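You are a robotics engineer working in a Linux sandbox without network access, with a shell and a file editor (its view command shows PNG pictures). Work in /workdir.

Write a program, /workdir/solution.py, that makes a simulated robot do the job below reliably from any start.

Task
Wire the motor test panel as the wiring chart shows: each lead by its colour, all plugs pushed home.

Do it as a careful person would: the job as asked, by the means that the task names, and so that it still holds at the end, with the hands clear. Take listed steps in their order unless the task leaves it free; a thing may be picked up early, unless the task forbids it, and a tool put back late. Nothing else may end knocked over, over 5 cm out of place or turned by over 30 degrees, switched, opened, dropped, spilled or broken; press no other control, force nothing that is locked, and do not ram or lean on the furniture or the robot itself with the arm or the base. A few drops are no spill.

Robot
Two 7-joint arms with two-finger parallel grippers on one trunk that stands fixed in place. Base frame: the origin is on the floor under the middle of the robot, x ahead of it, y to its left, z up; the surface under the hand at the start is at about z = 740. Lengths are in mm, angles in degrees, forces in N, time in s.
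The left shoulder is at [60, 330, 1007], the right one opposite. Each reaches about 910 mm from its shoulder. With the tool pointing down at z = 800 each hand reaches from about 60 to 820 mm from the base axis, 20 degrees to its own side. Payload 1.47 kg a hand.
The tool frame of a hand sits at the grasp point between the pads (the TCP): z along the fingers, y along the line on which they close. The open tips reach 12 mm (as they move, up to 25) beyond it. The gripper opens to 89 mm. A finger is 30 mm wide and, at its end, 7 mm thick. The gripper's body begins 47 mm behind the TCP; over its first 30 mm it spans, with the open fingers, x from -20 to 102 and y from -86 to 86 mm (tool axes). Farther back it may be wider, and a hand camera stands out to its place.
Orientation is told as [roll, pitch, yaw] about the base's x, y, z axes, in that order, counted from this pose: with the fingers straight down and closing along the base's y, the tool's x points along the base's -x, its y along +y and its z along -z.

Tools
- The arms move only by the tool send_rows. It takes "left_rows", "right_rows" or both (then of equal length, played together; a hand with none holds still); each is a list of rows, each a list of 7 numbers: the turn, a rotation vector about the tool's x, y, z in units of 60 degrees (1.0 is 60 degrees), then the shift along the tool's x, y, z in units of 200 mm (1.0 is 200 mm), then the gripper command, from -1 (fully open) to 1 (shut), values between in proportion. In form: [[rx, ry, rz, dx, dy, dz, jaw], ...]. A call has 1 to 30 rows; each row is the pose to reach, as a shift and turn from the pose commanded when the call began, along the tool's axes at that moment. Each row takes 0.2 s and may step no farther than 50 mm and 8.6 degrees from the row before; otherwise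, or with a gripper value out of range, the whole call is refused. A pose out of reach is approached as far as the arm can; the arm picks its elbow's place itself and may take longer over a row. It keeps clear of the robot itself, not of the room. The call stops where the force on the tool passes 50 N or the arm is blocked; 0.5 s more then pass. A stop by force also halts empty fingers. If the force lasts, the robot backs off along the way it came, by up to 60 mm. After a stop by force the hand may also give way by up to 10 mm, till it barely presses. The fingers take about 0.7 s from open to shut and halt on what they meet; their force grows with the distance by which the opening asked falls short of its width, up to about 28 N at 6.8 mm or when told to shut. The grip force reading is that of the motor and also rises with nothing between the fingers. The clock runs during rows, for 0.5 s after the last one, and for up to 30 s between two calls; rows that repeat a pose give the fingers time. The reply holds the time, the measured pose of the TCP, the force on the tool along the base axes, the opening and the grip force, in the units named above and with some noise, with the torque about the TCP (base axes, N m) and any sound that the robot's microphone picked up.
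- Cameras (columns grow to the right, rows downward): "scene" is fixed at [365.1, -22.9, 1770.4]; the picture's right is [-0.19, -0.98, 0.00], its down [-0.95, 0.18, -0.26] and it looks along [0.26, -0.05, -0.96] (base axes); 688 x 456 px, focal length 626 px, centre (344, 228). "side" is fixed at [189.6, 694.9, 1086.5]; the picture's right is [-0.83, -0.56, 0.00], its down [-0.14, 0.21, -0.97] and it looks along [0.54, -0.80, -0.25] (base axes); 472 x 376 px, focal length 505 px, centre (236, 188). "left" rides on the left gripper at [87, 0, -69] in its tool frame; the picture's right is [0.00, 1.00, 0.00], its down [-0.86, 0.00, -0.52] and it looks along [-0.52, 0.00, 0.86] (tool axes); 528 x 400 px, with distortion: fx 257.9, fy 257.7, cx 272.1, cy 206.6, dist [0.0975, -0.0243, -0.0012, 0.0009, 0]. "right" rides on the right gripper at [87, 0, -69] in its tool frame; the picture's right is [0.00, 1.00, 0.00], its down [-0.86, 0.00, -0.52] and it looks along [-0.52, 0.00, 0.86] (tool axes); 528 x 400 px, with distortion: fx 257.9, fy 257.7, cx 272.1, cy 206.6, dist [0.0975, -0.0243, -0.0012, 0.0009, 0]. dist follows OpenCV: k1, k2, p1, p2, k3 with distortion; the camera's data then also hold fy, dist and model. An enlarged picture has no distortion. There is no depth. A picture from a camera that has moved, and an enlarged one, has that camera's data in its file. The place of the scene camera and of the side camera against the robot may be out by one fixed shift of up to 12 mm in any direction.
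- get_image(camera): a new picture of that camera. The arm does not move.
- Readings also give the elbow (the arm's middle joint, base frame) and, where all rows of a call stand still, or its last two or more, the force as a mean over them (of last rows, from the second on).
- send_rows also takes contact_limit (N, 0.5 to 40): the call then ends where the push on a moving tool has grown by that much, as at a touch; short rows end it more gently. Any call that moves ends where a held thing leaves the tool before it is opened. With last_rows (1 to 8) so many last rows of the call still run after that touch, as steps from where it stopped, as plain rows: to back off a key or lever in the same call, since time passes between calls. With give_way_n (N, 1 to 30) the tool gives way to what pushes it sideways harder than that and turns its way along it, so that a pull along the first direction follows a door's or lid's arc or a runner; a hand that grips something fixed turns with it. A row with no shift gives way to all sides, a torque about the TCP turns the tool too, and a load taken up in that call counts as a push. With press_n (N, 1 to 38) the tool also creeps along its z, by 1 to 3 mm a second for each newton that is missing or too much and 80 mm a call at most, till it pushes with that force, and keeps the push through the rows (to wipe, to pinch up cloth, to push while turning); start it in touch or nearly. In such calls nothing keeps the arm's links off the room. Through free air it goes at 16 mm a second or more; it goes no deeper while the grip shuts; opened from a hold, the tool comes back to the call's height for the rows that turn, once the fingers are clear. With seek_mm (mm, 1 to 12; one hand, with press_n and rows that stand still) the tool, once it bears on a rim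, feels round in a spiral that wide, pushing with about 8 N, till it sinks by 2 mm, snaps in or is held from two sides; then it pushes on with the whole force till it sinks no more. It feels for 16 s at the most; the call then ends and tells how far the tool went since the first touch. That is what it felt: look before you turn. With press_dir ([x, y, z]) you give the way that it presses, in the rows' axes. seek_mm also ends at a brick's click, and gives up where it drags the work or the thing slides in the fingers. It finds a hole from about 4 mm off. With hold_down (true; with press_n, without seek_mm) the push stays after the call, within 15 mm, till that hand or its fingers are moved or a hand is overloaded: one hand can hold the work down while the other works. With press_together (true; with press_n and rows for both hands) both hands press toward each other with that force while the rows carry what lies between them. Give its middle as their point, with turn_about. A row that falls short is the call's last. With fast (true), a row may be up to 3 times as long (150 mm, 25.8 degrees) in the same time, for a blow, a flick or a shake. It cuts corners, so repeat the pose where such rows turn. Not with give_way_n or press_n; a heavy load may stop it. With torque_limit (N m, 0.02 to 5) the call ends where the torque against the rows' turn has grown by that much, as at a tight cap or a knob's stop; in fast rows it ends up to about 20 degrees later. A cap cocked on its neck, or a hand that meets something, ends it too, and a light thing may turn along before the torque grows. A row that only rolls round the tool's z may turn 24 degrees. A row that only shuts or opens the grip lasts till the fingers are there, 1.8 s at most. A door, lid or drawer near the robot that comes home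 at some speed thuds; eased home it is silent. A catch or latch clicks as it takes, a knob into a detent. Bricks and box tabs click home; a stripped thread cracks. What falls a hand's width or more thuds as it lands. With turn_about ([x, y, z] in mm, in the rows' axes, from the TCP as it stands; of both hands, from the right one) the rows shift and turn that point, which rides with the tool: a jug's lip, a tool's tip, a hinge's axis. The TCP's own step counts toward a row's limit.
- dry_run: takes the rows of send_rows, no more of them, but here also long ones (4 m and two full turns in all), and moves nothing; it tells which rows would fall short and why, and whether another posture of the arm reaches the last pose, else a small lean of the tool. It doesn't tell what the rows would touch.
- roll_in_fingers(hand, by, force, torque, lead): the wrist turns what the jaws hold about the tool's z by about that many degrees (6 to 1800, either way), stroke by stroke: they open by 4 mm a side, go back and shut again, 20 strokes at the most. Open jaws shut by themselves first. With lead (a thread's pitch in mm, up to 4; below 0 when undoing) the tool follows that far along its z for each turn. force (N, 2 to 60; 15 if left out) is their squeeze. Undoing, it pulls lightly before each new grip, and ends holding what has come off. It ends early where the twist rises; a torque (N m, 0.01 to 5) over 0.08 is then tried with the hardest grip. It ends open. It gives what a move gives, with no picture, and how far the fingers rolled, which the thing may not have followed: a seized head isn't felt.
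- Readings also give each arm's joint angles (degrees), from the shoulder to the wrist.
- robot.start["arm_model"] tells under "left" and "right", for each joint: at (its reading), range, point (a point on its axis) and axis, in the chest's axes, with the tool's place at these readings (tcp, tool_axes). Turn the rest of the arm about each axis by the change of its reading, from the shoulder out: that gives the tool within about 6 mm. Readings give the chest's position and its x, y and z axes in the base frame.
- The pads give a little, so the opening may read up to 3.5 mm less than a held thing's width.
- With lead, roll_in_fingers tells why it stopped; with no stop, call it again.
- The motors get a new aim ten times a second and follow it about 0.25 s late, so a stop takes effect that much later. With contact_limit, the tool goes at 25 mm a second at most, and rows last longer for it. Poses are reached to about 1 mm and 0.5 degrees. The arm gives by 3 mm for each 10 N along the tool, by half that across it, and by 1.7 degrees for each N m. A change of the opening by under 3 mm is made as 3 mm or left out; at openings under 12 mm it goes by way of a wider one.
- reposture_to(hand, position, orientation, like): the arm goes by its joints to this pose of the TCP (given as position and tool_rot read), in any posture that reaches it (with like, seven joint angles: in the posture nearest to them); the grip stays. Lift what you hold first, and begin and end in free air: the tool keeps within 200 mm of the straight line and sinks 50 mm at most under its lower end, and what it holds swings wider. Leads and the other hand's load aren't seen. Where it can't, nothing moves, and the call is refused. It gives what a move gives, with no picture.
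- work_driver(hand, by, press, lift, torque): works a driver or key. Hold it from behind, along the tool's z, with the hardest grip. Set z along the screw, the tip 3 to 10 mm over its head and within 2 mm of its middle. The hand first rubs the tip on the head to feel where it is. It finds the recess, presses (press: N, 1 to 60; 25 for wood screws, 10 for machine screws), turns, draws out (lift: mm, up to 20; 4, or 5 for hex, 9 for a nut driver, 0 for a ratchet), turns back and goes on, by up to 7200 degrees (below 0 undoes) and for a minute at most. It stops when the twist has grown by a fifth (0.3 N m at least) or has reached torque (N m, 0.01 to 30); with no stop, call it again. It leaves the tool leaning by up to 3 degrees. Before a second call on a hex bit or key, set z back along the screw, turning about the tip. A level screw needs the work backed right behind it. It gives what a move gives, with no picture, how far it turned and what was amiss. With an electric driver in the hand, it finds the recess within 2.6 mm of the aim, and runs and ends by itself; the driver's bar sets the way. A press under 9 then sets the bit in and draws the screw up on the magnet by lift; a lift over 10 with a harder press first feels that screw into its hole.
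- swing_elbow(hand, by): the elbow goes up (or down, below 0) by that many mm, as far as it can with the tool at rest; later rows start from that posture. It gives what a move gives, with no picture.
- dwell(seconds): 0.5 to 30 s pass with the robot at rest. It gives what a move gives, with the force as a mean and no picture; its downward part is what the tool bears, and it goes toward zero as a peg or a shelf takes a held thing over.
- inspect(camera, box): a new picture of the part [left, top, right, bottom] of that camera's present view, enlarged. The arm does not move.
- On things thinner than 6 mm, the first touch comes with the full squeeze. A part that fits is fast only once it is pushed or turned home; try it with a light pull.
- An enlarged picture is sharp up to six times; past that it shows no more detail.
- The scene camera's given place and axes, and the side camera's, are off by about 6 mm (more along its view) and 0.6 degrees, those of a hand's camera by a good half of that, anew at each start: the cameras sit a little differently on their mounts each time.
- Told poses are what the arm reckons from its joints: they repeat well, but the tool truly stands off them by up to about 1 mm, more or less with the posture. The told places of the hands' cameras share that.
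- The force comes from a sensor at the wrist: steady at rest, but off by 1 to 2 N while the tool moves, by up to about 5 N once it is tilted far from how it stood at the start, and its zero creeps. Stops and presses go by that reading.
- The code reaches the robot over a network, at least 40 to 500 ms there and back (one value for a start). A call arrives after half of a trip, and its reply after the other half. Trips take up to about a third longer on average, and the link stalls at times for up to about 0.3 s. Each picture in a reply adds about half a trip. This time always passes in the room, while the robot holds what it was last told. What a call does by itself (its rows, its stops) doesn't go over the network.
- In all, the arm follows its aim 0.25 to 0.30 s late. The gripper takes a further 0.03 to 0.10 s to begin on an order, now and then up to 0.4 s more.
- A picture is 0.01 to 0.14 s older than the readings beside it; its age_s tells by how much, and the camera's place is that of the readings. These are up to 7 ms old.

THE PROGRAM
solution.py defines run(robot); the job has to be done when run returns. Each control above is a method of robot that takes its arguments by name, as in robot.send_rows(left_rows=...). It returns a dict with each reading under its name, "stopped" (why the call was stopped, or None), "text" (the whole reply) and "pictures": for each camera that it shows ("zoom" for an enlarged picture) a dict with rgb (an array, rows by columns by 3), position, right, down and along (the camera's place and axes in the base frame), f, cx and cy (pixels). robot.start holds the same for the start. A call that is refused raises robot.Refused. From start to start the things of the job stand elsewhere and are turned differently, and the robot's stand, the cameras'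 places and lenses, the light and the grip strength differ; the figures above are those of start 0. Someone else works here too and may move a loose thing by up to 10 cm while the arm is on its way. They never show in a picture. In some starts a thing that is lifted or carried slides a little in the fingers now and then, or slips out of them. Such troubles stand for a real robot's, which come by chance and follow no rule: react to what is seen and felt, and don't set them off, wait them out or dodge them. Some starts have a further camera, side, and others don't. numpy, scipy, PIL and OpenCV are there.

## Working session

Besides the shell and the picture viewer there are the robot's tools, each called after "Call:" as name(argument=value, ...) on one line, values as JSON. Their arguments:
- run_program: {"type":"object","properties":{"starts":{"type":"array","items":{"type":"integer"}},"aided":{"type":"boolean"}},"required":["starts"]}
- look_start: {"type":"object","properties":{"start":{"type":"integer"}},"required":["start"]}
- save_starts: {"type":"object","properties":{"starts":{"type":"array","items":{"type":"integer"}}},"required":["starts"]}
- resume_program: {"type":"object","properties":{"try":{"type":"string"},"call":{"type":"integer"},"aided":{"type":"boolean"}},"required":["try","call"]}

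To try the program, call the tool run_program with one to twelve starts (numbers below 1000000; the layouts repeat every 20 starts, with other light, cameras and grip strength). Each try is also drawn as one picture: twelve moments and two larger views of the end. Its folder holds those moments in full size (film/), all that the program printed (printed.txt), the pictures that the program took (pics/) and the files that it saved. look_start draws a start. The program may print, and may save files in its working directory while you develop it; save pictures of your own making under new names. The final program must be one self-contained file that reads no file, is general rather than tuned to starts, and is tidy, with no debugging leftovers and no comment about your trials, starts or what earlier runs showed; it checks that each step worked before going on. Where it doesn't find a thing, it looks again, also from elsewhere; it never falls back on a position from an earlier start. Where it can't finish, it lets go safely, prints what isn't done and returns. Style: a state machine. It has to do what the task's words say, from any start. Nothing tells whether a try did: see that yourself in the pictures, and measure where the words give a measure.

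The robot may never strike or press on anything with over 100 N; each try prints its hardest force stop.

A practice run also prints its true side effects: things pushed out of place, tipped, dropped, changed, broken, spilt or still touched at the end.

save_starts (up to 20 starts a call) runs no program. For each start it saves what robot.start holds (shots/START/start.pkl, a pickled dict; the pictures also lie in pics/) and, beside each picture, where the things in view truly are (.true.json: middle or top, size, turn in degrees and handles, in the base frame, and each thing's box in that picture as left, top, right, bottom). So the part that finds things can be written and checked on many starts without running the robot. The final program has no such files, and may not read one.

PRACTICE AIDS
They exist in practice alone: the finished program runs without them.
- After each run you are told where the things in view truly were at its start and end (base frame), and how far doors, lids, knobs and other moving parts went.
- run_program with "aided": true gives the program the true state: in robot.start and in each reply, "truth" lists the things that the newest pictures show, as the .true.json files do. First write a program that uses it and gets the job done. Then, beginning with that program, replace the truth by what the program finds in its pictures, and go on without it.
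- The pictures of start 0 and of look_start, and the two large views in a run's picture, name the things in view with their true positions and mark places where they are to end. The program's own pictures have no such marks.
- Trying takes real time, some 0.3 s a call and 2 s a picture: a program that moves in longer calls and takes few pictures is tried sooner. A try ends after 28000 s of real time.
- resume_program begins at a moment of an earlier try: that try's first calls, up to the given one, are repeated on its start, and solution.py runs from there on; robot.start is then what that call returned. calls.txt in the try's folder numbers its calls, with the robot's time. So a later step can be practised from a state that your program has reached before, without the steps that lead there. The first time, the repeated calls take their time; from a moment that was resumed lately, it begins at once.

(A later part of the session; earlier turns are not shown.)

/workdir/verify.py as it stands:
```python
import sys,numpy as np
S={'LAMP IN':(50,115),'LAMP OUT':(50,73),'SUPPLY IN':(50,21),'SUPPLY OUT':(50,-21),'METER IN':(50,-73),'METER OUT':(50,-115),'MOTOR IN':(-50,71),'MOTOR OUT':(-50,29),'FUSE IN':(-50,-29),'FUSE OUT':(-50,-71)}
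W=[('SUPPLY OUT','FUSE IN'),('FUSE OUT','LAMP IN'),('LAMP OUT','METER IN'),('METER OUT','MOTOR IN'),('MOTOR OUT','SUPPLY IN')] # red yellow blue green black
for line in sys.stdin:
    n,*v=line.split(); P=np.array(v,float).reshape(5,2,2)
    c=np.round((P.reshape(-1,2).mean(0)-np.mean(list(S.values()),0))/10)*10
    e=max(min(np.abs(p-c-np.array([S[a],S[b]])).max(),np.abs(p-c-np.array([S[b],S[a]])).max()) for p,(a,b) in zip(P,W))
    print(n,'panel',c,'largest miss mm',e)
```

Call:
run_program(starts=[112,113,114,115,116,117,118,119,4209,31414,652017,870001], aided=false)

```text
start 112: the program ran to its end; ended at 1703 s after 892 calls; force stops 0; side effects: none; picture: runs/028_start112/film.png
truly, at the start (base frame, mm): red lead middle [463.0, -257.0, 743.0]; red plug middle [357.0, -302.0, 746.0], turned -56.0 degrees; red plug middle [381.0, -337.0, 746.0], turned -56.0 degrees; yellow lead middle [697.0, 151.0, 743.0]; yellow plug middle [603.0, 179.0, 746.0], turned -121.0 degrees; yellow plug middle [581.0, 142.0, 746.0], turned -121.0 degrees; blue lead middle [486.0, -208.0, 744.0]; blue plug middle [397.0, -135.0, 746.0], turned -116.0 degrees; blue plug middle [378.0, -174.0, 746.0], turned -116.0 degrees; green lead middle [680.0, -391.0, 743.0]; green plug middle [569.0, -418.0, 746.0], turned -65.0 degrees; green plug middle [587.0, -457.0, 746.0], turned -65.0 degrees; black lead middle [517.0, 161.0, 743.0]; black plug middle [444.0, 152.0, 746.0], turned -118.0 degrees; black plug middle [417.0, 123.0, 746.0], turned -127.0 degrees
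truly, at the end (base frame, mm): red lead middle [494.0, -51.0, 811.0]; red plug middle [590.0, -51.0, 796.0], turned -9.0 degrees; red plug middle [490.0, -59.0, 796.0], turned 82.0 degrees; yellow lead middle [525.0, 5.0, 822.0]; yellow plug middle [590.0, 85.0, 796.0], turned -174.0 degrees; yellow plug middle [490.0, -101.0, 796.0], turned 156.0 degrees; blue lead middle [568.0, -5.0, 819.0]; blue plug middle [590.0, 43.0, 796.0], turned -113.0 degrees; blue plug middle [590.0, -103.0, 796.0], turned 54.0 degrees; green lead middle [507.0, -66.0, 824.0]; green plug middle [590.0, -145.0, 796.0], turned 40.0 degrees; green plug middle [490.0, 41.0, 796.0], turned 66.0 degrees; black lead middle [538.0, 28.0, 815.0]; black plug middle [490.0, -1.0, 796.0], turned -68.0 degrees; black plug middle [590.0, -9.0, 796.0], turned 151.0 degrees; melted brown coupler middle [472.0, 480.0, 747.0], turned -90.0 degrees

start 113: the program ran to its end; ended at 1667 s after 920 calls; force stops 0; side effects: none; picture: runs/028_start113/film.png
truly, at the start (base frame, mm): red lead middle [504.0, -248.0, 743.0]; red plug middle [388.0, -258.0, 746.0], turned -55.0 degrees; red plug middle [412.0, -294.0, 746.0], turned -55.0 degrees; yellow lead middle [610.0, 233.0, 743.0]; yellow plug middle [498.0, 257.0, 746.0], turned -91.0 degrees; yellow plug middle [497.0, 214.0, 746.0], turned -91.0 degrees; blue lead middle [641.0, -193.0, 745.0]; blue plug middle [550.0, -174.0, 746.0], turned -98.0 degrees; blue plug middle [544.0, -217.0, 746.0], turned -98.0 degrees; green lead middle [681.0, -423.0, 743.0]; green plug middle [573.0, -386.0, 746.0], turned -98.0 degrees; green plug middle [567.0, -428.0, 746.0], turned -98.0 degrees; black lead middle [704.0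, 247.0, 744.0]; black plug middle [600.0, 274.0, 746.0], turned -90.0 degrees; black plug middle [585.0, 234.0, 746.0], turned -90.0 degrees
truly, at the end (base frame, mm): red lead middle [557.0, 51.0, 811.0]; red plug middle [490.0, -9.0, 796.0], turned -52.0 degrees; red plug middle [590.0, -1.0, 796.0], turned 54.0 degrees; yellow lead middle [586.0, 22.0, 840.0]; yellow plug middle [590.0, 135.0, 796.0], turned -101.0 degrees; yellow plug middle [490.0, -51.0, 796.0], turned -23.0 degrees; blue lead middle [558.0, 23.0, 822.0]; blue plug middle [590.0, -53.0, 796.0], turned 36.0 degrees; blue plug middle [590.0, 93.0, 796.0], turned 20.0 degrees; green lead middle [554.0, -22.0, 841.0]; green plug middle [590.0, -95.0, 796.0], turned -11.0 degrees; green plug middle [490.0, 91.0, 796.0], turned 68.0 degrees; black lead middle [504.0, 30.0, 814.0]; black plug middle [590.0, 41.0, 796.0], turned 91.0 degrees; black plug middle [490.0, 49.0, 796.0], turned -158.0 degrees; melted brown coupler middle [472.0, 530.0, 747.0], turned -90.0 degrees

start 114: the program ran to its end; ended at 2648 s after 1363 calls; force stops 0; side effects: none; picture: runs/028_start114/film.png
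truly, at the start (base frame, mm): red lead middle [539.0, -267.0, 747.0]; red plug middle [430.0, -243.0, 746.0], turned -95.0 degrees; red plug middle [426.0, -286.0, 746.0], turned -95.0 degrees; yellow lead middle [551.0, 175.0, 743.0]; yellow plug middle [437.0, 187.0, 746.0], turned -85.0 degrees; yellow plug middle [440.0, 144.0, 746.0], turned -85.0 degrees; blue lead middle [630.0, -296.0, 743.0]; blue plug middle [527.0, -244.0, 746.0], turned -107.0 degrees; blue plug middle [517.0, -284.0, 746.0], turned -102.0 degrees; green lead middle [611.0, -341.0, 745.0]; green plug middle [493.0, -370.0, 746.0], turned -69.0 degrees; green plug middle [524.0, -404.0, 746.0], turned -70.0 degrees; black lead middle [645.0, 283.0, 743.0]; black plug middle [531.0, 270.0, 746.0], turned -73.0 degrees; black plug middle [544.0, 229.0, 746.0], turned -73.0 degrees; melted brown coupler middle [522.0, 480.0, 747.0], turned -90.0 degrees
truly, at the end (base frame, mm): red lead middle [552.0, -56.0, 814.0]; red plug middle [540.0, -59.0, 796.0], turned 83.0 degrees; red plug middle [640.0, -51.0, 796.0], turned 143.0 degrees; yellow lead middle [633.0, -25.0, 846.0]; yellow plug middle [540.0, -101.0, 796.0], turned -37.0 degrees; yellow plug middle [640.0, 85.0, 796.0], turned 38.0 degrees; blue lead middle [603.0, -19.0, 818.0]; blue plug middle [640.0, -103.0, 796.0], turned 38.0 degrees; blue plug middle [640.0, 43.0, 796.0], turned -108.0 degrees; green lead middle [619.0, -31.0, 852.0]; green plug middle [540.0, 41.0, 796.0], turned -83.0 degrees; green plug middle [640.0, -145.0, 796.0], turned -142.0 degrees; black lead middle [566.0, -44.0, 818.0]; black plug middle [640.0, -9.0, 796.0], turned -173.0 degrees; black plug middle [540.0, -1.0, 796.0], turned 164.0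 degrees; melted brown coupler middle [522.0, 480.0, 747.0], turned -90.0 degrees

start 115: the program ran to its end; ended at 2111 s after 1178 calls; force stops 0; side effects: none; picture: runs/028_start115/film.png
truly, at the start (base frame, mm): red lead middle [496.0, -257.0, 743.0]; red plug middle [381.0, -258.0, 746.0], turned -78.0 degrees; red plug middle [390.0, -300.0, 746.0], turned -78.0 degrees; yellow lead middle [490.0, 194.0, 743.0]; yellow plug middle [396.0, 239.0, 746.0], turned -122.0 degrees; yellow plug middle [373.0, 202.0, 746.0], turned -122.0 degrees; blue lead middle [612.0, -201.0, 743.0]; blue plug middle [500.0, -177.0, 746.0], turned -92.0 degrees; blue plug middle [498.0, -219.0, 746.0], turned -90.0 degrees; green lead middle [632.0, -409.0, 743.0]; green plug middle [528.0, -362.0, 746.0], turned -103.0 degrees; green plug middle [518.0, -404.0, 746.0], turned -103.0 degrees; black lead middle [578.0, 212.0, 744.0]; black plug middle [488.0, 277.0, 746.0], turned -122.0 degrees; black plug middle [465.0, 240.0, 746.0], turned -122.0 degrees
truly, at the end (base frame, mm): red lead middle [537.0, 50.0, 830.0]; red plug middle [490.0, -9.0, 796.0], turned 76.0 degrees; red plug middle [590.0, -1.0, 796.0], turned 72.0 degrees; yellow lead middle [564.0, 20.0, 827.0]; yellow plug middle [490.0, -51.0, 796.0], turned 99.0 degrees; yellow plug middle [590.0, 135.0, 796.0], turned -160.0 degrees; blue lead middle [641.0, 29.0, 809.0]; blue plug middle [590.0, 93.0, 796.0], turned -113.0 degrees; blue plug middle [590.0, -53.0, 796.0], turned 18.0 degrees; green lead middle [558.0, -16.0, 829.0]; green plug middle [490.0, 91.0, 796.0], turned 143.0 degrees; green plug middle [590.0, -95.0, 796.0], turned 6.0 degrees; black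 lead middle [548.0, -15.0, 818.0]; black plug middle [590.0, 41.0, 796.0], turned -168.0 degrees; black plug middle [490.0, 49.0, 796.0], turned -87.0 degrees; melted brown coupler middle [472.0, 530.0, 747.0], turned -90.0 degrees

start 116: the program ran to its end; ended at 1637 s after 907 calls; force stops 0; side effects: none; picture: runs/028_start116/film.png
truly, at the start (base frame, mm): red lead middle [486.0, -276.0, 743.0]; red plug middle [405.0, -195.0, 746.0], turned -124.0 degrees; red plug middle [381.0, -231.0, 746.0], turned -124.0 degrees; yellow lead middle [631.0, 281.0, 743.0]; yellow plug middle [525.0, 273.0, 746.0], turned -56.0 degrees; yellow plug middle [549.0, 237.0, 746.0], turned -56.0 degrees; blue lead middle [476.0, -109.0, 743.0]; blue plug middle [412.0, -13.0, 746.0], turned -118.0 degrees; blue plug middle [392.0, -51.0, 746.0], turned -118.0 degrees; green lead middle [684.0, -272.0, 743.0]; green plug middle [572.0, -299.0, 746.0], turned -65.0 degrees; green plug middle [590.0, -338.0, 746.0], turned -65.0 degrees; black lead middle [669.0, 399.0, 743.0]; black plug middle [555.0, 389.0, 746.0], turned -74.0 degrees; black plug middle [567.0, 348.0, 746.0], turned -74.0 degrees; wiring chart middle [784.0, 159.0, 873.0], turned -90.0 degrees
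truly, at the end (base frame, mm): red lead middle [503.0, 11.0, 807.0]; red plug middle [590.0, 49.0, 796.0], turned 158.0 degrees; red plug middle [490.0, 41.0, 796.0], turned 89.0 degrees; yellow lead middle [519.0, 92.0, 818.0]; yellow plug middle [590.0, 185.0, 796.0], turned 66.0 degrees; yellow plug middle [490.0, -1.0, 796.0], turned -20.0 degrees; blue lead middle [594.0, 87.0, 830.0]; blue plug middle [590.0, 143.0, 796.0], turned -158.0 degrees; blue plug middle [590.0, -3.0, 796.0], turned 53.0 degrees; green lead middle [544.0, 29.0, 825.0]; green plug middle [490.0, 141.0, 796.0], turned 81.0 degrees; green plug middle [590.0, -45.0, 796.0], turned -7.0 degrees; black lead middle [515.0, 87.0, 815.0]; black plug middle [590.0, 91.0, 796.0], turned 29.0 degrees; black plug middle [490.0, 99.0, 796.0], turned -157.0 degrees; melted brown coupler middle [472.0, 580.0, 747.0], turned -90.0 degrees

start 117: the program ran to its end; ended at 1758 s after 971 calls; force stops 0; side effects: none; picture: runs/028_start117/film.png
truly, at the start (base frame, mm): red lead middle [615.0, -178.0, 743.0]; red plug middle [503.0, -156.0, 746.0], turned -90.0 degrees; red plug middle [503.0, -199.0, 746.0], turned -90.0 degrees; yellow lead middle [744.0, 296.0, 754.0]; yellow plug middle [667.0, 273.0, 746.0], turned -65.0 degrees; yellow plug middle [685.0, 234.0, 746.0], turned -65.0 degrees; blue lead middle [603.0, -72.0, 753.0]; blue plug middle [495.0, -68.0, 746.0], turned -81.0 degrees; blue plug middle [502.0, -111.0, 746.0], turned -81.0 degrees; green lead middle [727.0, -299.0, 743.0]; green plug middle [613.0, -308.0, 746.0], turned -74.0 degrees; green plug middle [625.0, -350.0, 746.0], turned -74.0 degrees; black lead middle [635.0, 280.0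, 743.0]; black plug middle [534.0, 264.0, 746.0], turned -92.0 degrees; black plug middle [532.0, 222.0, 746.0], turned -89.0 degrees
truly, at the end (base frame, mm): red lead middle [661.0, 27.0, 802.0]; red plug middle [590.0, 41.0, 796.0], turned -109.0 degrees; red plug middle [690.0, 49.0, 796.0], turned 68.0 degrees; yellow lead middle [615.0, 121.0, 833.0]; yellow plug middle [590.0, -1.0, 796.0], turned -9.0 degrees; yellow plug middle [690.0, 185.0, 796.0], turned -55.0 degrees; blue lead middle [640.0, 66.0, 818.0]; blue plug middle [690.0, -3.0, 796.0], turned 9.0 degrees; blue plug middle [690.0, 143.0, 796.0], turned -98.0 degrees; green lead middle [659.0, 34.0, 835.0]; green plug middle [690.0, -45.0, 796.0], turned -23.0 degrees; green plug middle [590.0, 141.0, 796.0], turned 96.0 degrees; black lead middle [643.0, 126.0, 809.0]; black plug middle [590.0, 99.0, 796.0], turned -66.0 degrees; black plug middle [690.0, 91.0, 796.0], turned -146.0 degrees

start 118: the program ran to its end; ended at 1928 s after 1055 calls; force stops 0; side effects: none; picture: runs/028_start118/film.png
truly, at the start (base frame, mm): red lead middle [545.0, -205.0, 743.0]; red plug middle [452.0, -134.0, 746.0], turned -110.0 degrees; red plug middle [437.0, -175.0, 746.0], turned -110.0 degrees; yellow lead middle [743.0, 300.0, 743.0]; yellow plug middle [629.0, 295.0, 746.0], turned -77.0 degrees; yellow plug middle [639.0, 253.0, 746.0], turned -77.0 degrees; blue lead middle [539.0, -72.0, 748.0]; blue plug middle [450.0, -3.0, 746.0], turned -84.0 degrees; blue plug middle [455.0, -45.0, 746.0], turned -84.0 degrees; green lead middle [601.0, -289.0, 743.0]; green plug middle [518.0, -210.0, 746.0], turned -123.0 degrees; green plug middle [495.0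, -246.0, 746.0], turned -123.0 degrees; black lead middle [636.0, 348.0, 743.0]; black plug middle [541.0, 404.0, 746.0], turned -119.0 degrees; black plug middle [521.0, 366.0, 746.0], turned -119.0 degrees
truly, at the end (base frame, mm): red lead middle [611.0, 45.0, 809.0]; red plug middle [540.0, 41.0, 796.0], turned -123.0 degrees; red plug middle [640.0, 49.0, 796.0], turned -5.0 degrees; yellow lead middle [620.0, 101.0, 849.0]; yellow plug middle [640.0, 185.0, 796.0], turned -97.0 degrees; yellow plug middle [540.0, -1.0, 796.0], turned -9.0 degrees; blue lead middle [591.0, 82.0, 816.0]; blue plug middle [640.0, -3.0, 796.0], turned -159.0 degrees; blue plug middle [640.0, 143.0, 796.0], turned -171.0 degrees; green lead middle [564.0, 34.0, 821.0]; green plug middle [640.0, -45.0, 796.0], turned 38.0 degrees; green plug middle [540.0, 141.0, 796.0], turned -53.0 degrees; black lead middle [612.0, 81.0, 817.0]; black plug middle [540.0, 99.0, 796.0], turned -85.0 degrees; black plug middle [640.0, 91.0, 796.0], turned -86.0 degrees

start 119: the program ran to its end; ended at 1761 s after 951 calls; force stops 0; side effects: none; picture: runs/028_start119/film.png
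truly, at the start (base frame, mm): red lead middle [572.0, -251.0, 743.0]; red plug middle [461.0, -222.0, 746.0], turned -93.0 degrees; red plug middle [458.0, -265.0, 746.0], turned -93.0 degrees; yellow lead middle [574.0, 292.0, 743.0]; yellow plug middle [466.0, 254.0, 746.0], turned -60.0 degrees; yellow plug middle [487.0, 217.0, 746.0], turned -60.0 degrees; blue lead middle [751.0, -140.0, 743.0]; blue plug middle [668.0, -113.0, 746.0], turned -103.0 degrees; blue plug middle [658.0, -155.0, 746.0], turned -103.0 degrees; green lead middle [655.0, -371.0, 743.0]; green plug middle [575.0, -289.0, 746.0], turned -125.0 degrees; green plug middle [550.0, -324.0, 746.0], turned -125.0 degrees; black lead middle [738.0, 411.0, 743.0]; black plug middle [624.0, 420.0, 746.0], turned -84.0 degrees; black plug middle [628.0, 377.0, 746.0], turned -84.0 degrees
truly, at the end (base frame, mm): red lead middle [610.0, -3.0, 815.0]; red plug middle [640.0, 49.0, 796.0], turned -114.0 degrees; red plug middle [540.0, 41.0, 796.0], turned 36.0 degrees; yellow lead middle [576.0, 106.0, 848.0]; yellow plug middle [540.0, -1.0, 796.0], turned -7.0 degrees; yellow plug middle [640.0, 185.0, 796.0], turned 39.0 degrees; blue lead middle [687.0, 98.0, 848.0]; blue plug middle [640.0, 143.0, 796.0], turned -109.0 degrees; blue plug middle [640.0, -3.0, 796.0], turned 37.0 degrees; green lead middle [559.0, 34.0, 821.0]; green plug middle [640.0, -45.0, 796.0], turned 39.0 degrees; green plug middle [540.0, 141.0, 796.0], turned -51.0 degrees; black lead middle [584.0, 38.0, 843.0]; black plug middle [640.0, 91.0, 796.0], turned 136.0 degrees; black plug middle [540.0, 99.0, 796.0], turned 161.0 degrees

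start 4209: the program ran to its end; ended at 2073 s after 1055 calls; force stops 0; side effects: none; picture: runs/028_start4209/film.png
truly, at the start (base frame, mm): red lead middle [540.0, -189.0, 743.0]; red plug middle [442.0, -141.0, 746.0], turned -105.0 degrees; red plug middle [430.0, -182.0, 746.0], turned -105.0 degrees; yellow lead middle [515.0, 195.0, 743.0]; yellow plug middle [404.0, 215.0, 746.0], turned -93.0 degrees; yellow plug middle [402.0, 172.0, 746.0], turned -93.0 degrees; blue lead middle [722.0, -236.0, 743.0]; blue plug middle [624.0, -176.0, 746.0], turned -111.0 degrees; blue plug middle [609.0, -216.0, 746.0], turned -111.0 degrees; green lead middle [694.0, -350.0, 743.0]; green plug middle [581.0, -329.0, 746.0], turned -89.0 degrees; green plug middle [582.0, -372.0, 746.0], turned -89.0 degrees; black lead middle [601.0, 199.0, 743.0]; black plug middle [499.0, 241.0, 746.0], turned -109.0 degrees; black plug middle [485.0, 200.0, 746.0], turned -109.0 degrees
truly, at the end (base frame, mm): red lead middle [610.0, -48.0, 808.0]; red plug middle [640.0, -1.0, 796.0], turned -129.0 degrees; red plug middle [540.0, -9.0, 796.0], turned -36.0 degrees; yellow lead middle [616.0, 44.0, 826.0]; yellow plug middle [640.0, 135.0, 796.0], turned -127.0 degrees; yellow plug middle [540.0, -51.0, 796.0], turned -24.0 degrees; blue lead middle [670.0, 21.0, 825.0]; blue plug middle [640.0, -53.0, 796.0], turned 53.0 degrees; blue plug middle [640.0, 93.0, 796.0], turned 22.0 degrees; green lead middle [618.0, 21.0, 834.0]; green plug middle [640.0, -95.0, 796.0], turned 37.0 degrees; green plug middle [540.0, 91.0, 796.0], turned 95.0 degrees; black lead middle [589.0, -17.0, 819.0]; black plug middle [540.0, 49.0, 796.0], turned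 69.0 degrees; black plug middle [640.0, 41.0, 796.0], turned -174.0 degrees; melted brown coupler middle [522.0, 530.0, 747.0], turned -90.0 degrees

start 31414: the program ran to its end; ended at 2001 s after 957 calls; force stops 0; side effects: none; picture: runs/028_start31414/film.png
truly, at the start (base frame, mm): red lead middle [539.0, -267.0, 747.0]; red plug middle [430.0, -243.0, 746.0], turned -95.0 degrees; red plug middle [426.0, -286.0, 746.0], turned -95.0 degrees; yellow lead middle [551.0, 175.0, 743.0]; yellow plug middle [437.0, 187.0, 746.0], turned -85.0 degrees; yellow plug middle [440.0, 144.0, 746.0], turned -85.0 degrees; blue lead middle [630.0, -296.0, 743.0]; blue plug middle [527.0, -244.0, 746.0], turned -107.0 degrees; blue plug middle [517.0, -284.0, 746.0], turned -102.0 degrees; green lead middle [611.0, -341.0, 745.0]; green plug middle [493.0, -370.0, 746.0], turned -69.0 degrees; green plug middle [524.0, -404.0, 746.0], turned -70.0 degrees; black lead middle [645.0, 283.0, 743.0]; black plug middle [531.0, 270.0, 746.0], turned -73.0 degrees; black plug middle [544.0, 229.0, 746.0], turned -73.0 degrees
truly, at the end (base frame, mm): red lead middle [561.0, -74.0, 818.0]; red plug middle [540.0, -59.0, 796.0], turned 88.0 degrees; red plug middle [640.0, -51.0, 796.0], turned 142.0 degrees; yellow lead middle [567.0, -3.0, 824.0]; yellow plug middle [640.0, 85.0, 796.0], turned -162.0 degrees; yellow plug middle [540.0, -101.0, 796.0], turned 83.0 degrees; blue lead middle [590.0, -35.0, 830.0]; blue plug middle [640.0, -103.0, 796.0], turned 40.0 degrees; blue plug middle [640.0, 43.0, 796.0], turned -69.0 degrees; green lead middle [605.0, -55.0, 849.0]; green plug middle [640.0, -145.0, 796.0], turned 159.0 degrees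; green plug middle [540.0, 42.0, 796.0], turned -65.0 degrees; black lead middle [561.0, -59.0, 830.0]; black plug middle [640.0, -9.0, 796.0], turned 139.0 degrees; black plug middle [540.0, -1.0, 796.0], turned 165.0 degrees; melted brown coupler middle [522.0, 480.0, 747.0], turned -90.0 degrees

start 652017: the program ran to its end; ended at 1951 s after 1028 calls; force stops 0; side effects: none; picture: runs/028_start652017/film.png
truly, at the start (base frame, mm): red lead middle [615.0, -178.0, 743.0]; red plug middle [503.0, -156.0, 746.0], turned -90.0 degrees; red plug middle [503.0, -199.0, 746.0], turned -90.0 degrees; yellow lead middle [744.0, 296.0, 754.0]; yellow plug middle [667.0, 273.0, 746.0], turned -65.0 degrees; yellow plug middle [685.0, 234.0, 746.0], turned -65.0 degrees; blue lead middle [603.0, -72.0, 753.0]; blue plug middle [495.0, -68.0, 746.0], turned -81.0 degrees; blue plug middle [502.0, -110.0, 746.0], turned -81.0 degrees; green lead middle [728.0, -298.0, 743.0]; green plug middle [613.0, -308.0, 746.0], turned -74.0 degrees; green plug middle [625.0, -349.0, 746.0], turned -74.0 degrees; black lead middle [635.0, 281.0, 743.0]; black plug middle [534.0, 264.0, 746.0], turned -92.0 degrees; black plug middle [532.0, 222.0, 746.0], turned -89.0 degrees
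truly, at the end (base frame, mm): red lead middle [661.0, 26.0, 802.0]; red plug middle [590.0, 41.0, 796.0], turned -107.0 degrees; red plug middle [690.0, 49.0, 796.0], turned 67.0 degrees; yellow lead middle [612.0, 101.0, 824.0]; yellow plug middle [690.0, 185.0, 796.0], turned 172.0 degrees; yellow plug middle [590.0, -1.0, 796.0], turned -10.0 degrees; blue lead middle [698.0, 101.0, 809.0]; blue plug middle [690.0, 143.0, 796.0], turned -84.0 degrees; blue plug middle [690.0, -3.0, 796.0], turned 22.0 degrees; green lead middle [650.0, 56.0, 821.0]; green plug middle [590.0, 141.0, 796.0], turned 127.0 degrees; green plug middle [690.0, -45.0, 796.0], turned -5.0 degrees; black lead middle [661.0, 117.0, 822.0]; black plug middle [590.0, 99.0, 796.0], turned -68.0 degrees; black plug middle [690.0, 91.0, 796.0], turned -148.0 degrees

start 870001: the program ran to its end; ended at 1793 s after 923 calls; force stops 0; side effects: none; picture: runs/028_start870001/film.png
truly, at the start (base frame, mm): red lead middle [462.0, -313.0, 743.0]; red plug middle [368.0, -245.0, 746.0], turned -114.0 degrees; red plug middle [353.0, -286.0, 746.0], turned -115.0 degrees; yellow lead middle [462.0, 75.0, 747.0]; yellow plug middle [398.0, 59.0, 746.0], turned -118.0 degrees; yellow plug middle [378.0, 21.0, 746.0], turned -118.0 degrees; blue lead middle [667.0, -254.0, 743.0]; blue plug middle [552.0, -257.0, 746.0], turned -78.0 degrees; blue plug middle [562.0, -299.0, 746.0], turned -77.0 degrees; green lead middle [539.0, -320.0, 744.0]; green plug middle [428.0, -345.0, 746.0], turned -65.0 degrees; green plug middle [447.0, -391.0, 746.0], turned -58.0 degrees; black lead middle [528.0, 115.0, 743.0]; black plug middle [429.0, 172.0, 746.0], turned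 -109.0 degrees; black plug middle [415.0, 131.0, 746.0], turned -109.0 degrees; red scrap tray middle [562.0, 405.0, 755.0], turned -90.0 degrees
truly, at the end (base frame, mm): red lead middle [536.0, -47.0, 816.0]; red plug middle [490.0, -109.0, 796.0], turned -66.0 degrees; red plug middle [590.0, -101.0, 796.0], turned 26.0 degrees; yellow lead middle [510.0, -53.0, 834.0]; yellow plug middle [490.0, -151.0, 796.0], turned -43.0 degrees; yellow plug middle [590.0, 35.0, 796.0], turned -176.0 degrees; blue lead middle [637.0, -75.0, 808.0]; blue plug middle [590.0, -7.0, 796.0], turned -129.0 degrees; blue plug middle [590.0, -153.0, 796.0], turned 36.0 degrees; green lead middle [567.0, -75.0, 840.0]; green plug middle [590.0, -195.0, 796.0], turned -127.0 degrees; green plug middle [490.0, -9.0, 796.0], turned 180.0 degrees; black lead middle [513.0, -109.0, 827.0]; black plug middle [490.0, -51.0, 796.0], turned 161.0 degrees; black plug middle [590.0, -59.0, 796.0], turned -137.0 degrees; melted brown coupler middle [472.0, 430.0, 747.0], turned -90.0 degrees
```

```bash
cd /workdir && python3 verify.py <<'EOF'
112 590 -51 490 -59 590 85 490 -101 590 43 590 -103 590 -145 490 41 490 -1 590 -9
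113 490 -9 590 -1 590 135 490 -51 590 -53 590 93 590 -95 490 91 590 41 490 49
114 540 -59 640 -51 540 -101 640 85 640 -103 640 43 540 41 640 -145 640 -9 540 -1
115 490 -9 590 -1 490 -51 590 135 590 93 590 -53 490 91 590 -95 590 41 490 49
116 590 49 490 41 590 185 490 -1 590 143 590 -3 490 141 590 -45 590 91 490 99
117 590 41 690 49 590 -1 690 185 690 -3 690 143 690 -45 590 141 590 99 690 91
118 540 41 640 49 640 185 540 -1 640 -3 640 143 640 -45 540 141 540 99 640 91
119 640 49 540 41 540 -1 640 185 640 143 640 -3 640 -45 540 141 640 91 540 99
4209 640 -1 540 -9 640 135 540 -51 640 -53 640 93 640 -95 540 91 540 49 640 41
31414 540 -59 640 -51 640 85 540 -101 640 -103 640 43 640 -145 540 42 640 -9 540 -1
652017 590 41 690 49 690 185 590 -1 690 143 690 -3 590 141 690 -45 590 99 690 91
870001 490 -109 590 -101 490 -151 590 35 590 -7 590 -153 590 -195 490 -9 490 -51 590 -59
EOF
for r in runs/028_start*; do echo "$r: printed[$(cat $r/printed.txt | head -5)] $(cmp $r/solution.py solution.py && echo same)"; done
grep -n -i -E "open\(|pickle|truth|dev_|# DEV|trial|imwrite|import " solution.py; awk 'length>100' solution.py | wc -l; grep -n "#" solution.py | cut -c1-140
python3 - <<'EOF'
import cv2,glob,numpy as np
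t=[]
for r in sorted(glob.glob('/workdir/runs/028_start*')):
    f=sorted(glob.glob(r+'/film/*'))[-1]
    im=cv2.resize(cv2.imread(f),(604,400))
    cv2.putText(im,r.split('start')[-1],(20,20),0,0.7,(255,0,255),2); t.append(im)
cv2.imwrite('/workdir/v/m.png',np.vstack([np.hstack(t[i:i+3]) for i in range(0,12,3)]))
EOF
```

```text
112 panel [540. -30.] largest miss mm 0.0
113 panel [540.  20.] largest miss mm 0.0
114 panel [590. -30.] largest miss mm 0.0
115 panel [540.  20.] largest miss mm 0.0
116 panel [540.  70.] largest miss mm 0.0
117 panel [640.  70.] largest miss mm 0.0
118 panel [590.  70.] largest miss mm 0.0
119 panel [590.  70.] largest miss mm 0.0
4209 panel [590.  20.] largest miss mm 0.0
31414 panel [590. -30.] largest miss mm 1.0
652017 panel [640.  70.] largest miss mm 0.0
870001 panel [540. -80.] largest miss mm 0.0
runs/028_start112: printed[] same
runs/028_start113: printed[] same
runs/028_start114: printed[] same
runs/028_start115: printed[] same
runs/028_start116: printed[] same
runs/028_start117: printed[] same
runs/028_start118: printed[] same
runs/028_start119: printed[] same
runs/028_start31414: printed[] same
runs/028_start4209: printed[] same
runs/028_start652017: printed[] same
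runs/028_start870001: printed[] same
9:from dataclasses import dataclass, field, replace
10:from enum import Enum, auto
12:import cv2
13:import numpy as np
14:from scipy.optimize import least_squares
15:from scipy.spatial.transform import Rotation
0
17:# The chart: each lead's two sockets.
26:# The panel, in its own frame: x to the back, y to the left, z = 0 on top of the sockets.
33:KNOBS = {"LAMP": (12.0, 24.0), "MOTOR": (4.0, 14.0), "FUSE": (10.0, 11.0)}  # radius, top
35:# The part of the bench that the arms keep to, in the panel's frame.
38:# A lead; stations along a plug are counted from the tip of its pin.
42:# The hand, in the tool frame.
120:# ---------------------------------------------------------------- arms and obstacles
122:# How far the cords' arches stand out from the plugs' own room: most of them, and all.
125:# The stages of drawing a hand back, each with its choices, the best first: how far along the
126:# fingers, up and toward the shoulder, and what share of the turn that brings the fingers upright.
148:        self.wall = -np.inf  # the y of the wall to the right, once it is known
309:        self.room = None  # what its straight moves keep clear of, once that is known
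310:        self.mount = np.zeros(6)  # how the camera sits off its told place: shift, turn
312:    # Readings
335:    # Moves
411:    # Planning
634:# ---------------------------------------------------------------- cameras
848:# ---------------------------------------------------------------- finding plugs
972:    outline[:, :2] += outline[:, 3:5] * [0.45, -0.25]  # blur eats into the edges
1049:    rises = lifts[0] - 1.0 + 0.5 * np.arange(len(lifts) + len(heights) - 1)  # blur shortens it
1104:# ---------------------------------------------------------------- planning
1109:STARTED = 11.5  # how deep the pin is pushed before the hand moves up to the plug's neck
1245:        hover = max(HOVER, 80 - (hold.tip - CAMERA_AT) @ hold.axis)  # to see the hole from above
1477:    for back in (0, 30):  # the cord may draw a released plug back
1570:# ---------------------------------------------------------------- the job
1600:SHOULDER = BODY_END - PIN_END + 0.7  # the pads' height on a plug that is home
1601:TRIES, ROUNDS = 8, 3  # how often a plug is tried in a row, and how many such rounds it gets
1602:PRESSES, ERRANDS = 3, 80  # how often a seated plug is pressed again; the most errands in all
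1609:    whereabouts: np.ndarray = None  # where a loose plug of it was last seen or expected
1610:    tries: int = 0  # since a plug of it last went in
1613:    misses: list = field(default_factory=list)  # the places and grasps that failed
1628:        self.filled = set()  # the sockets with a plug in them
1629:        self.unsure = set()  # those of them whose plug isn't known to be home
1630:        self.snapped = set()  # those in which a plug was heard to snap home
1657:    # Helpers: what is known
1699:    # Helpers: looking
1769:    # Helpers: holding and carrying
1854:    # Helpers: at the socket
1909:            height = min(heights)  # a cord on the collar makes it seem higher
1968:    # States
```

View /workdir/v/m.png

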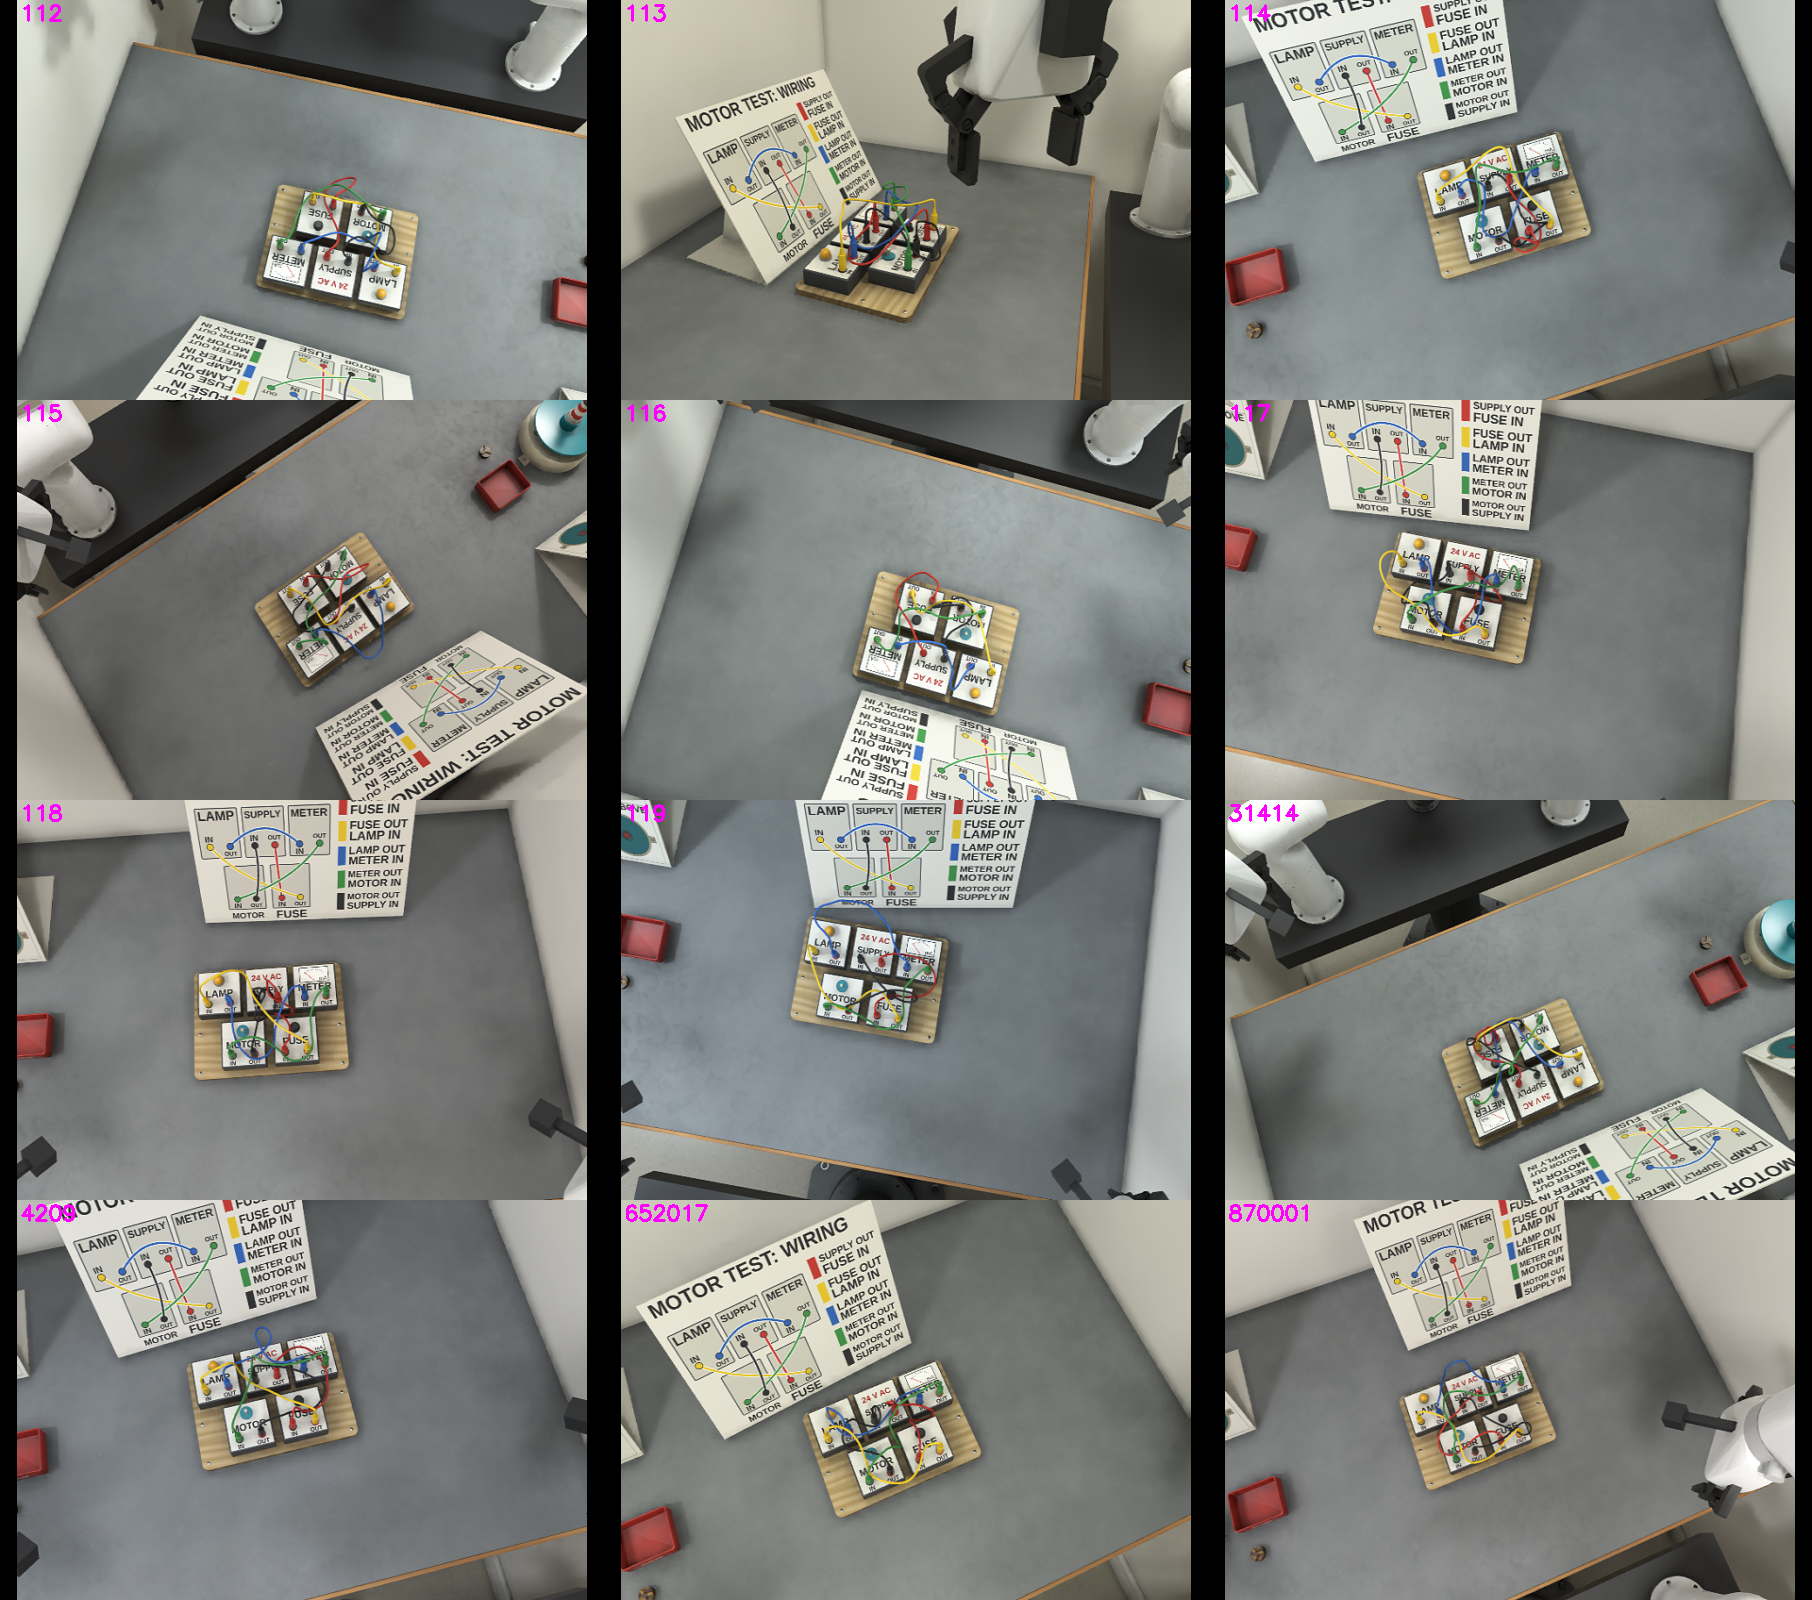

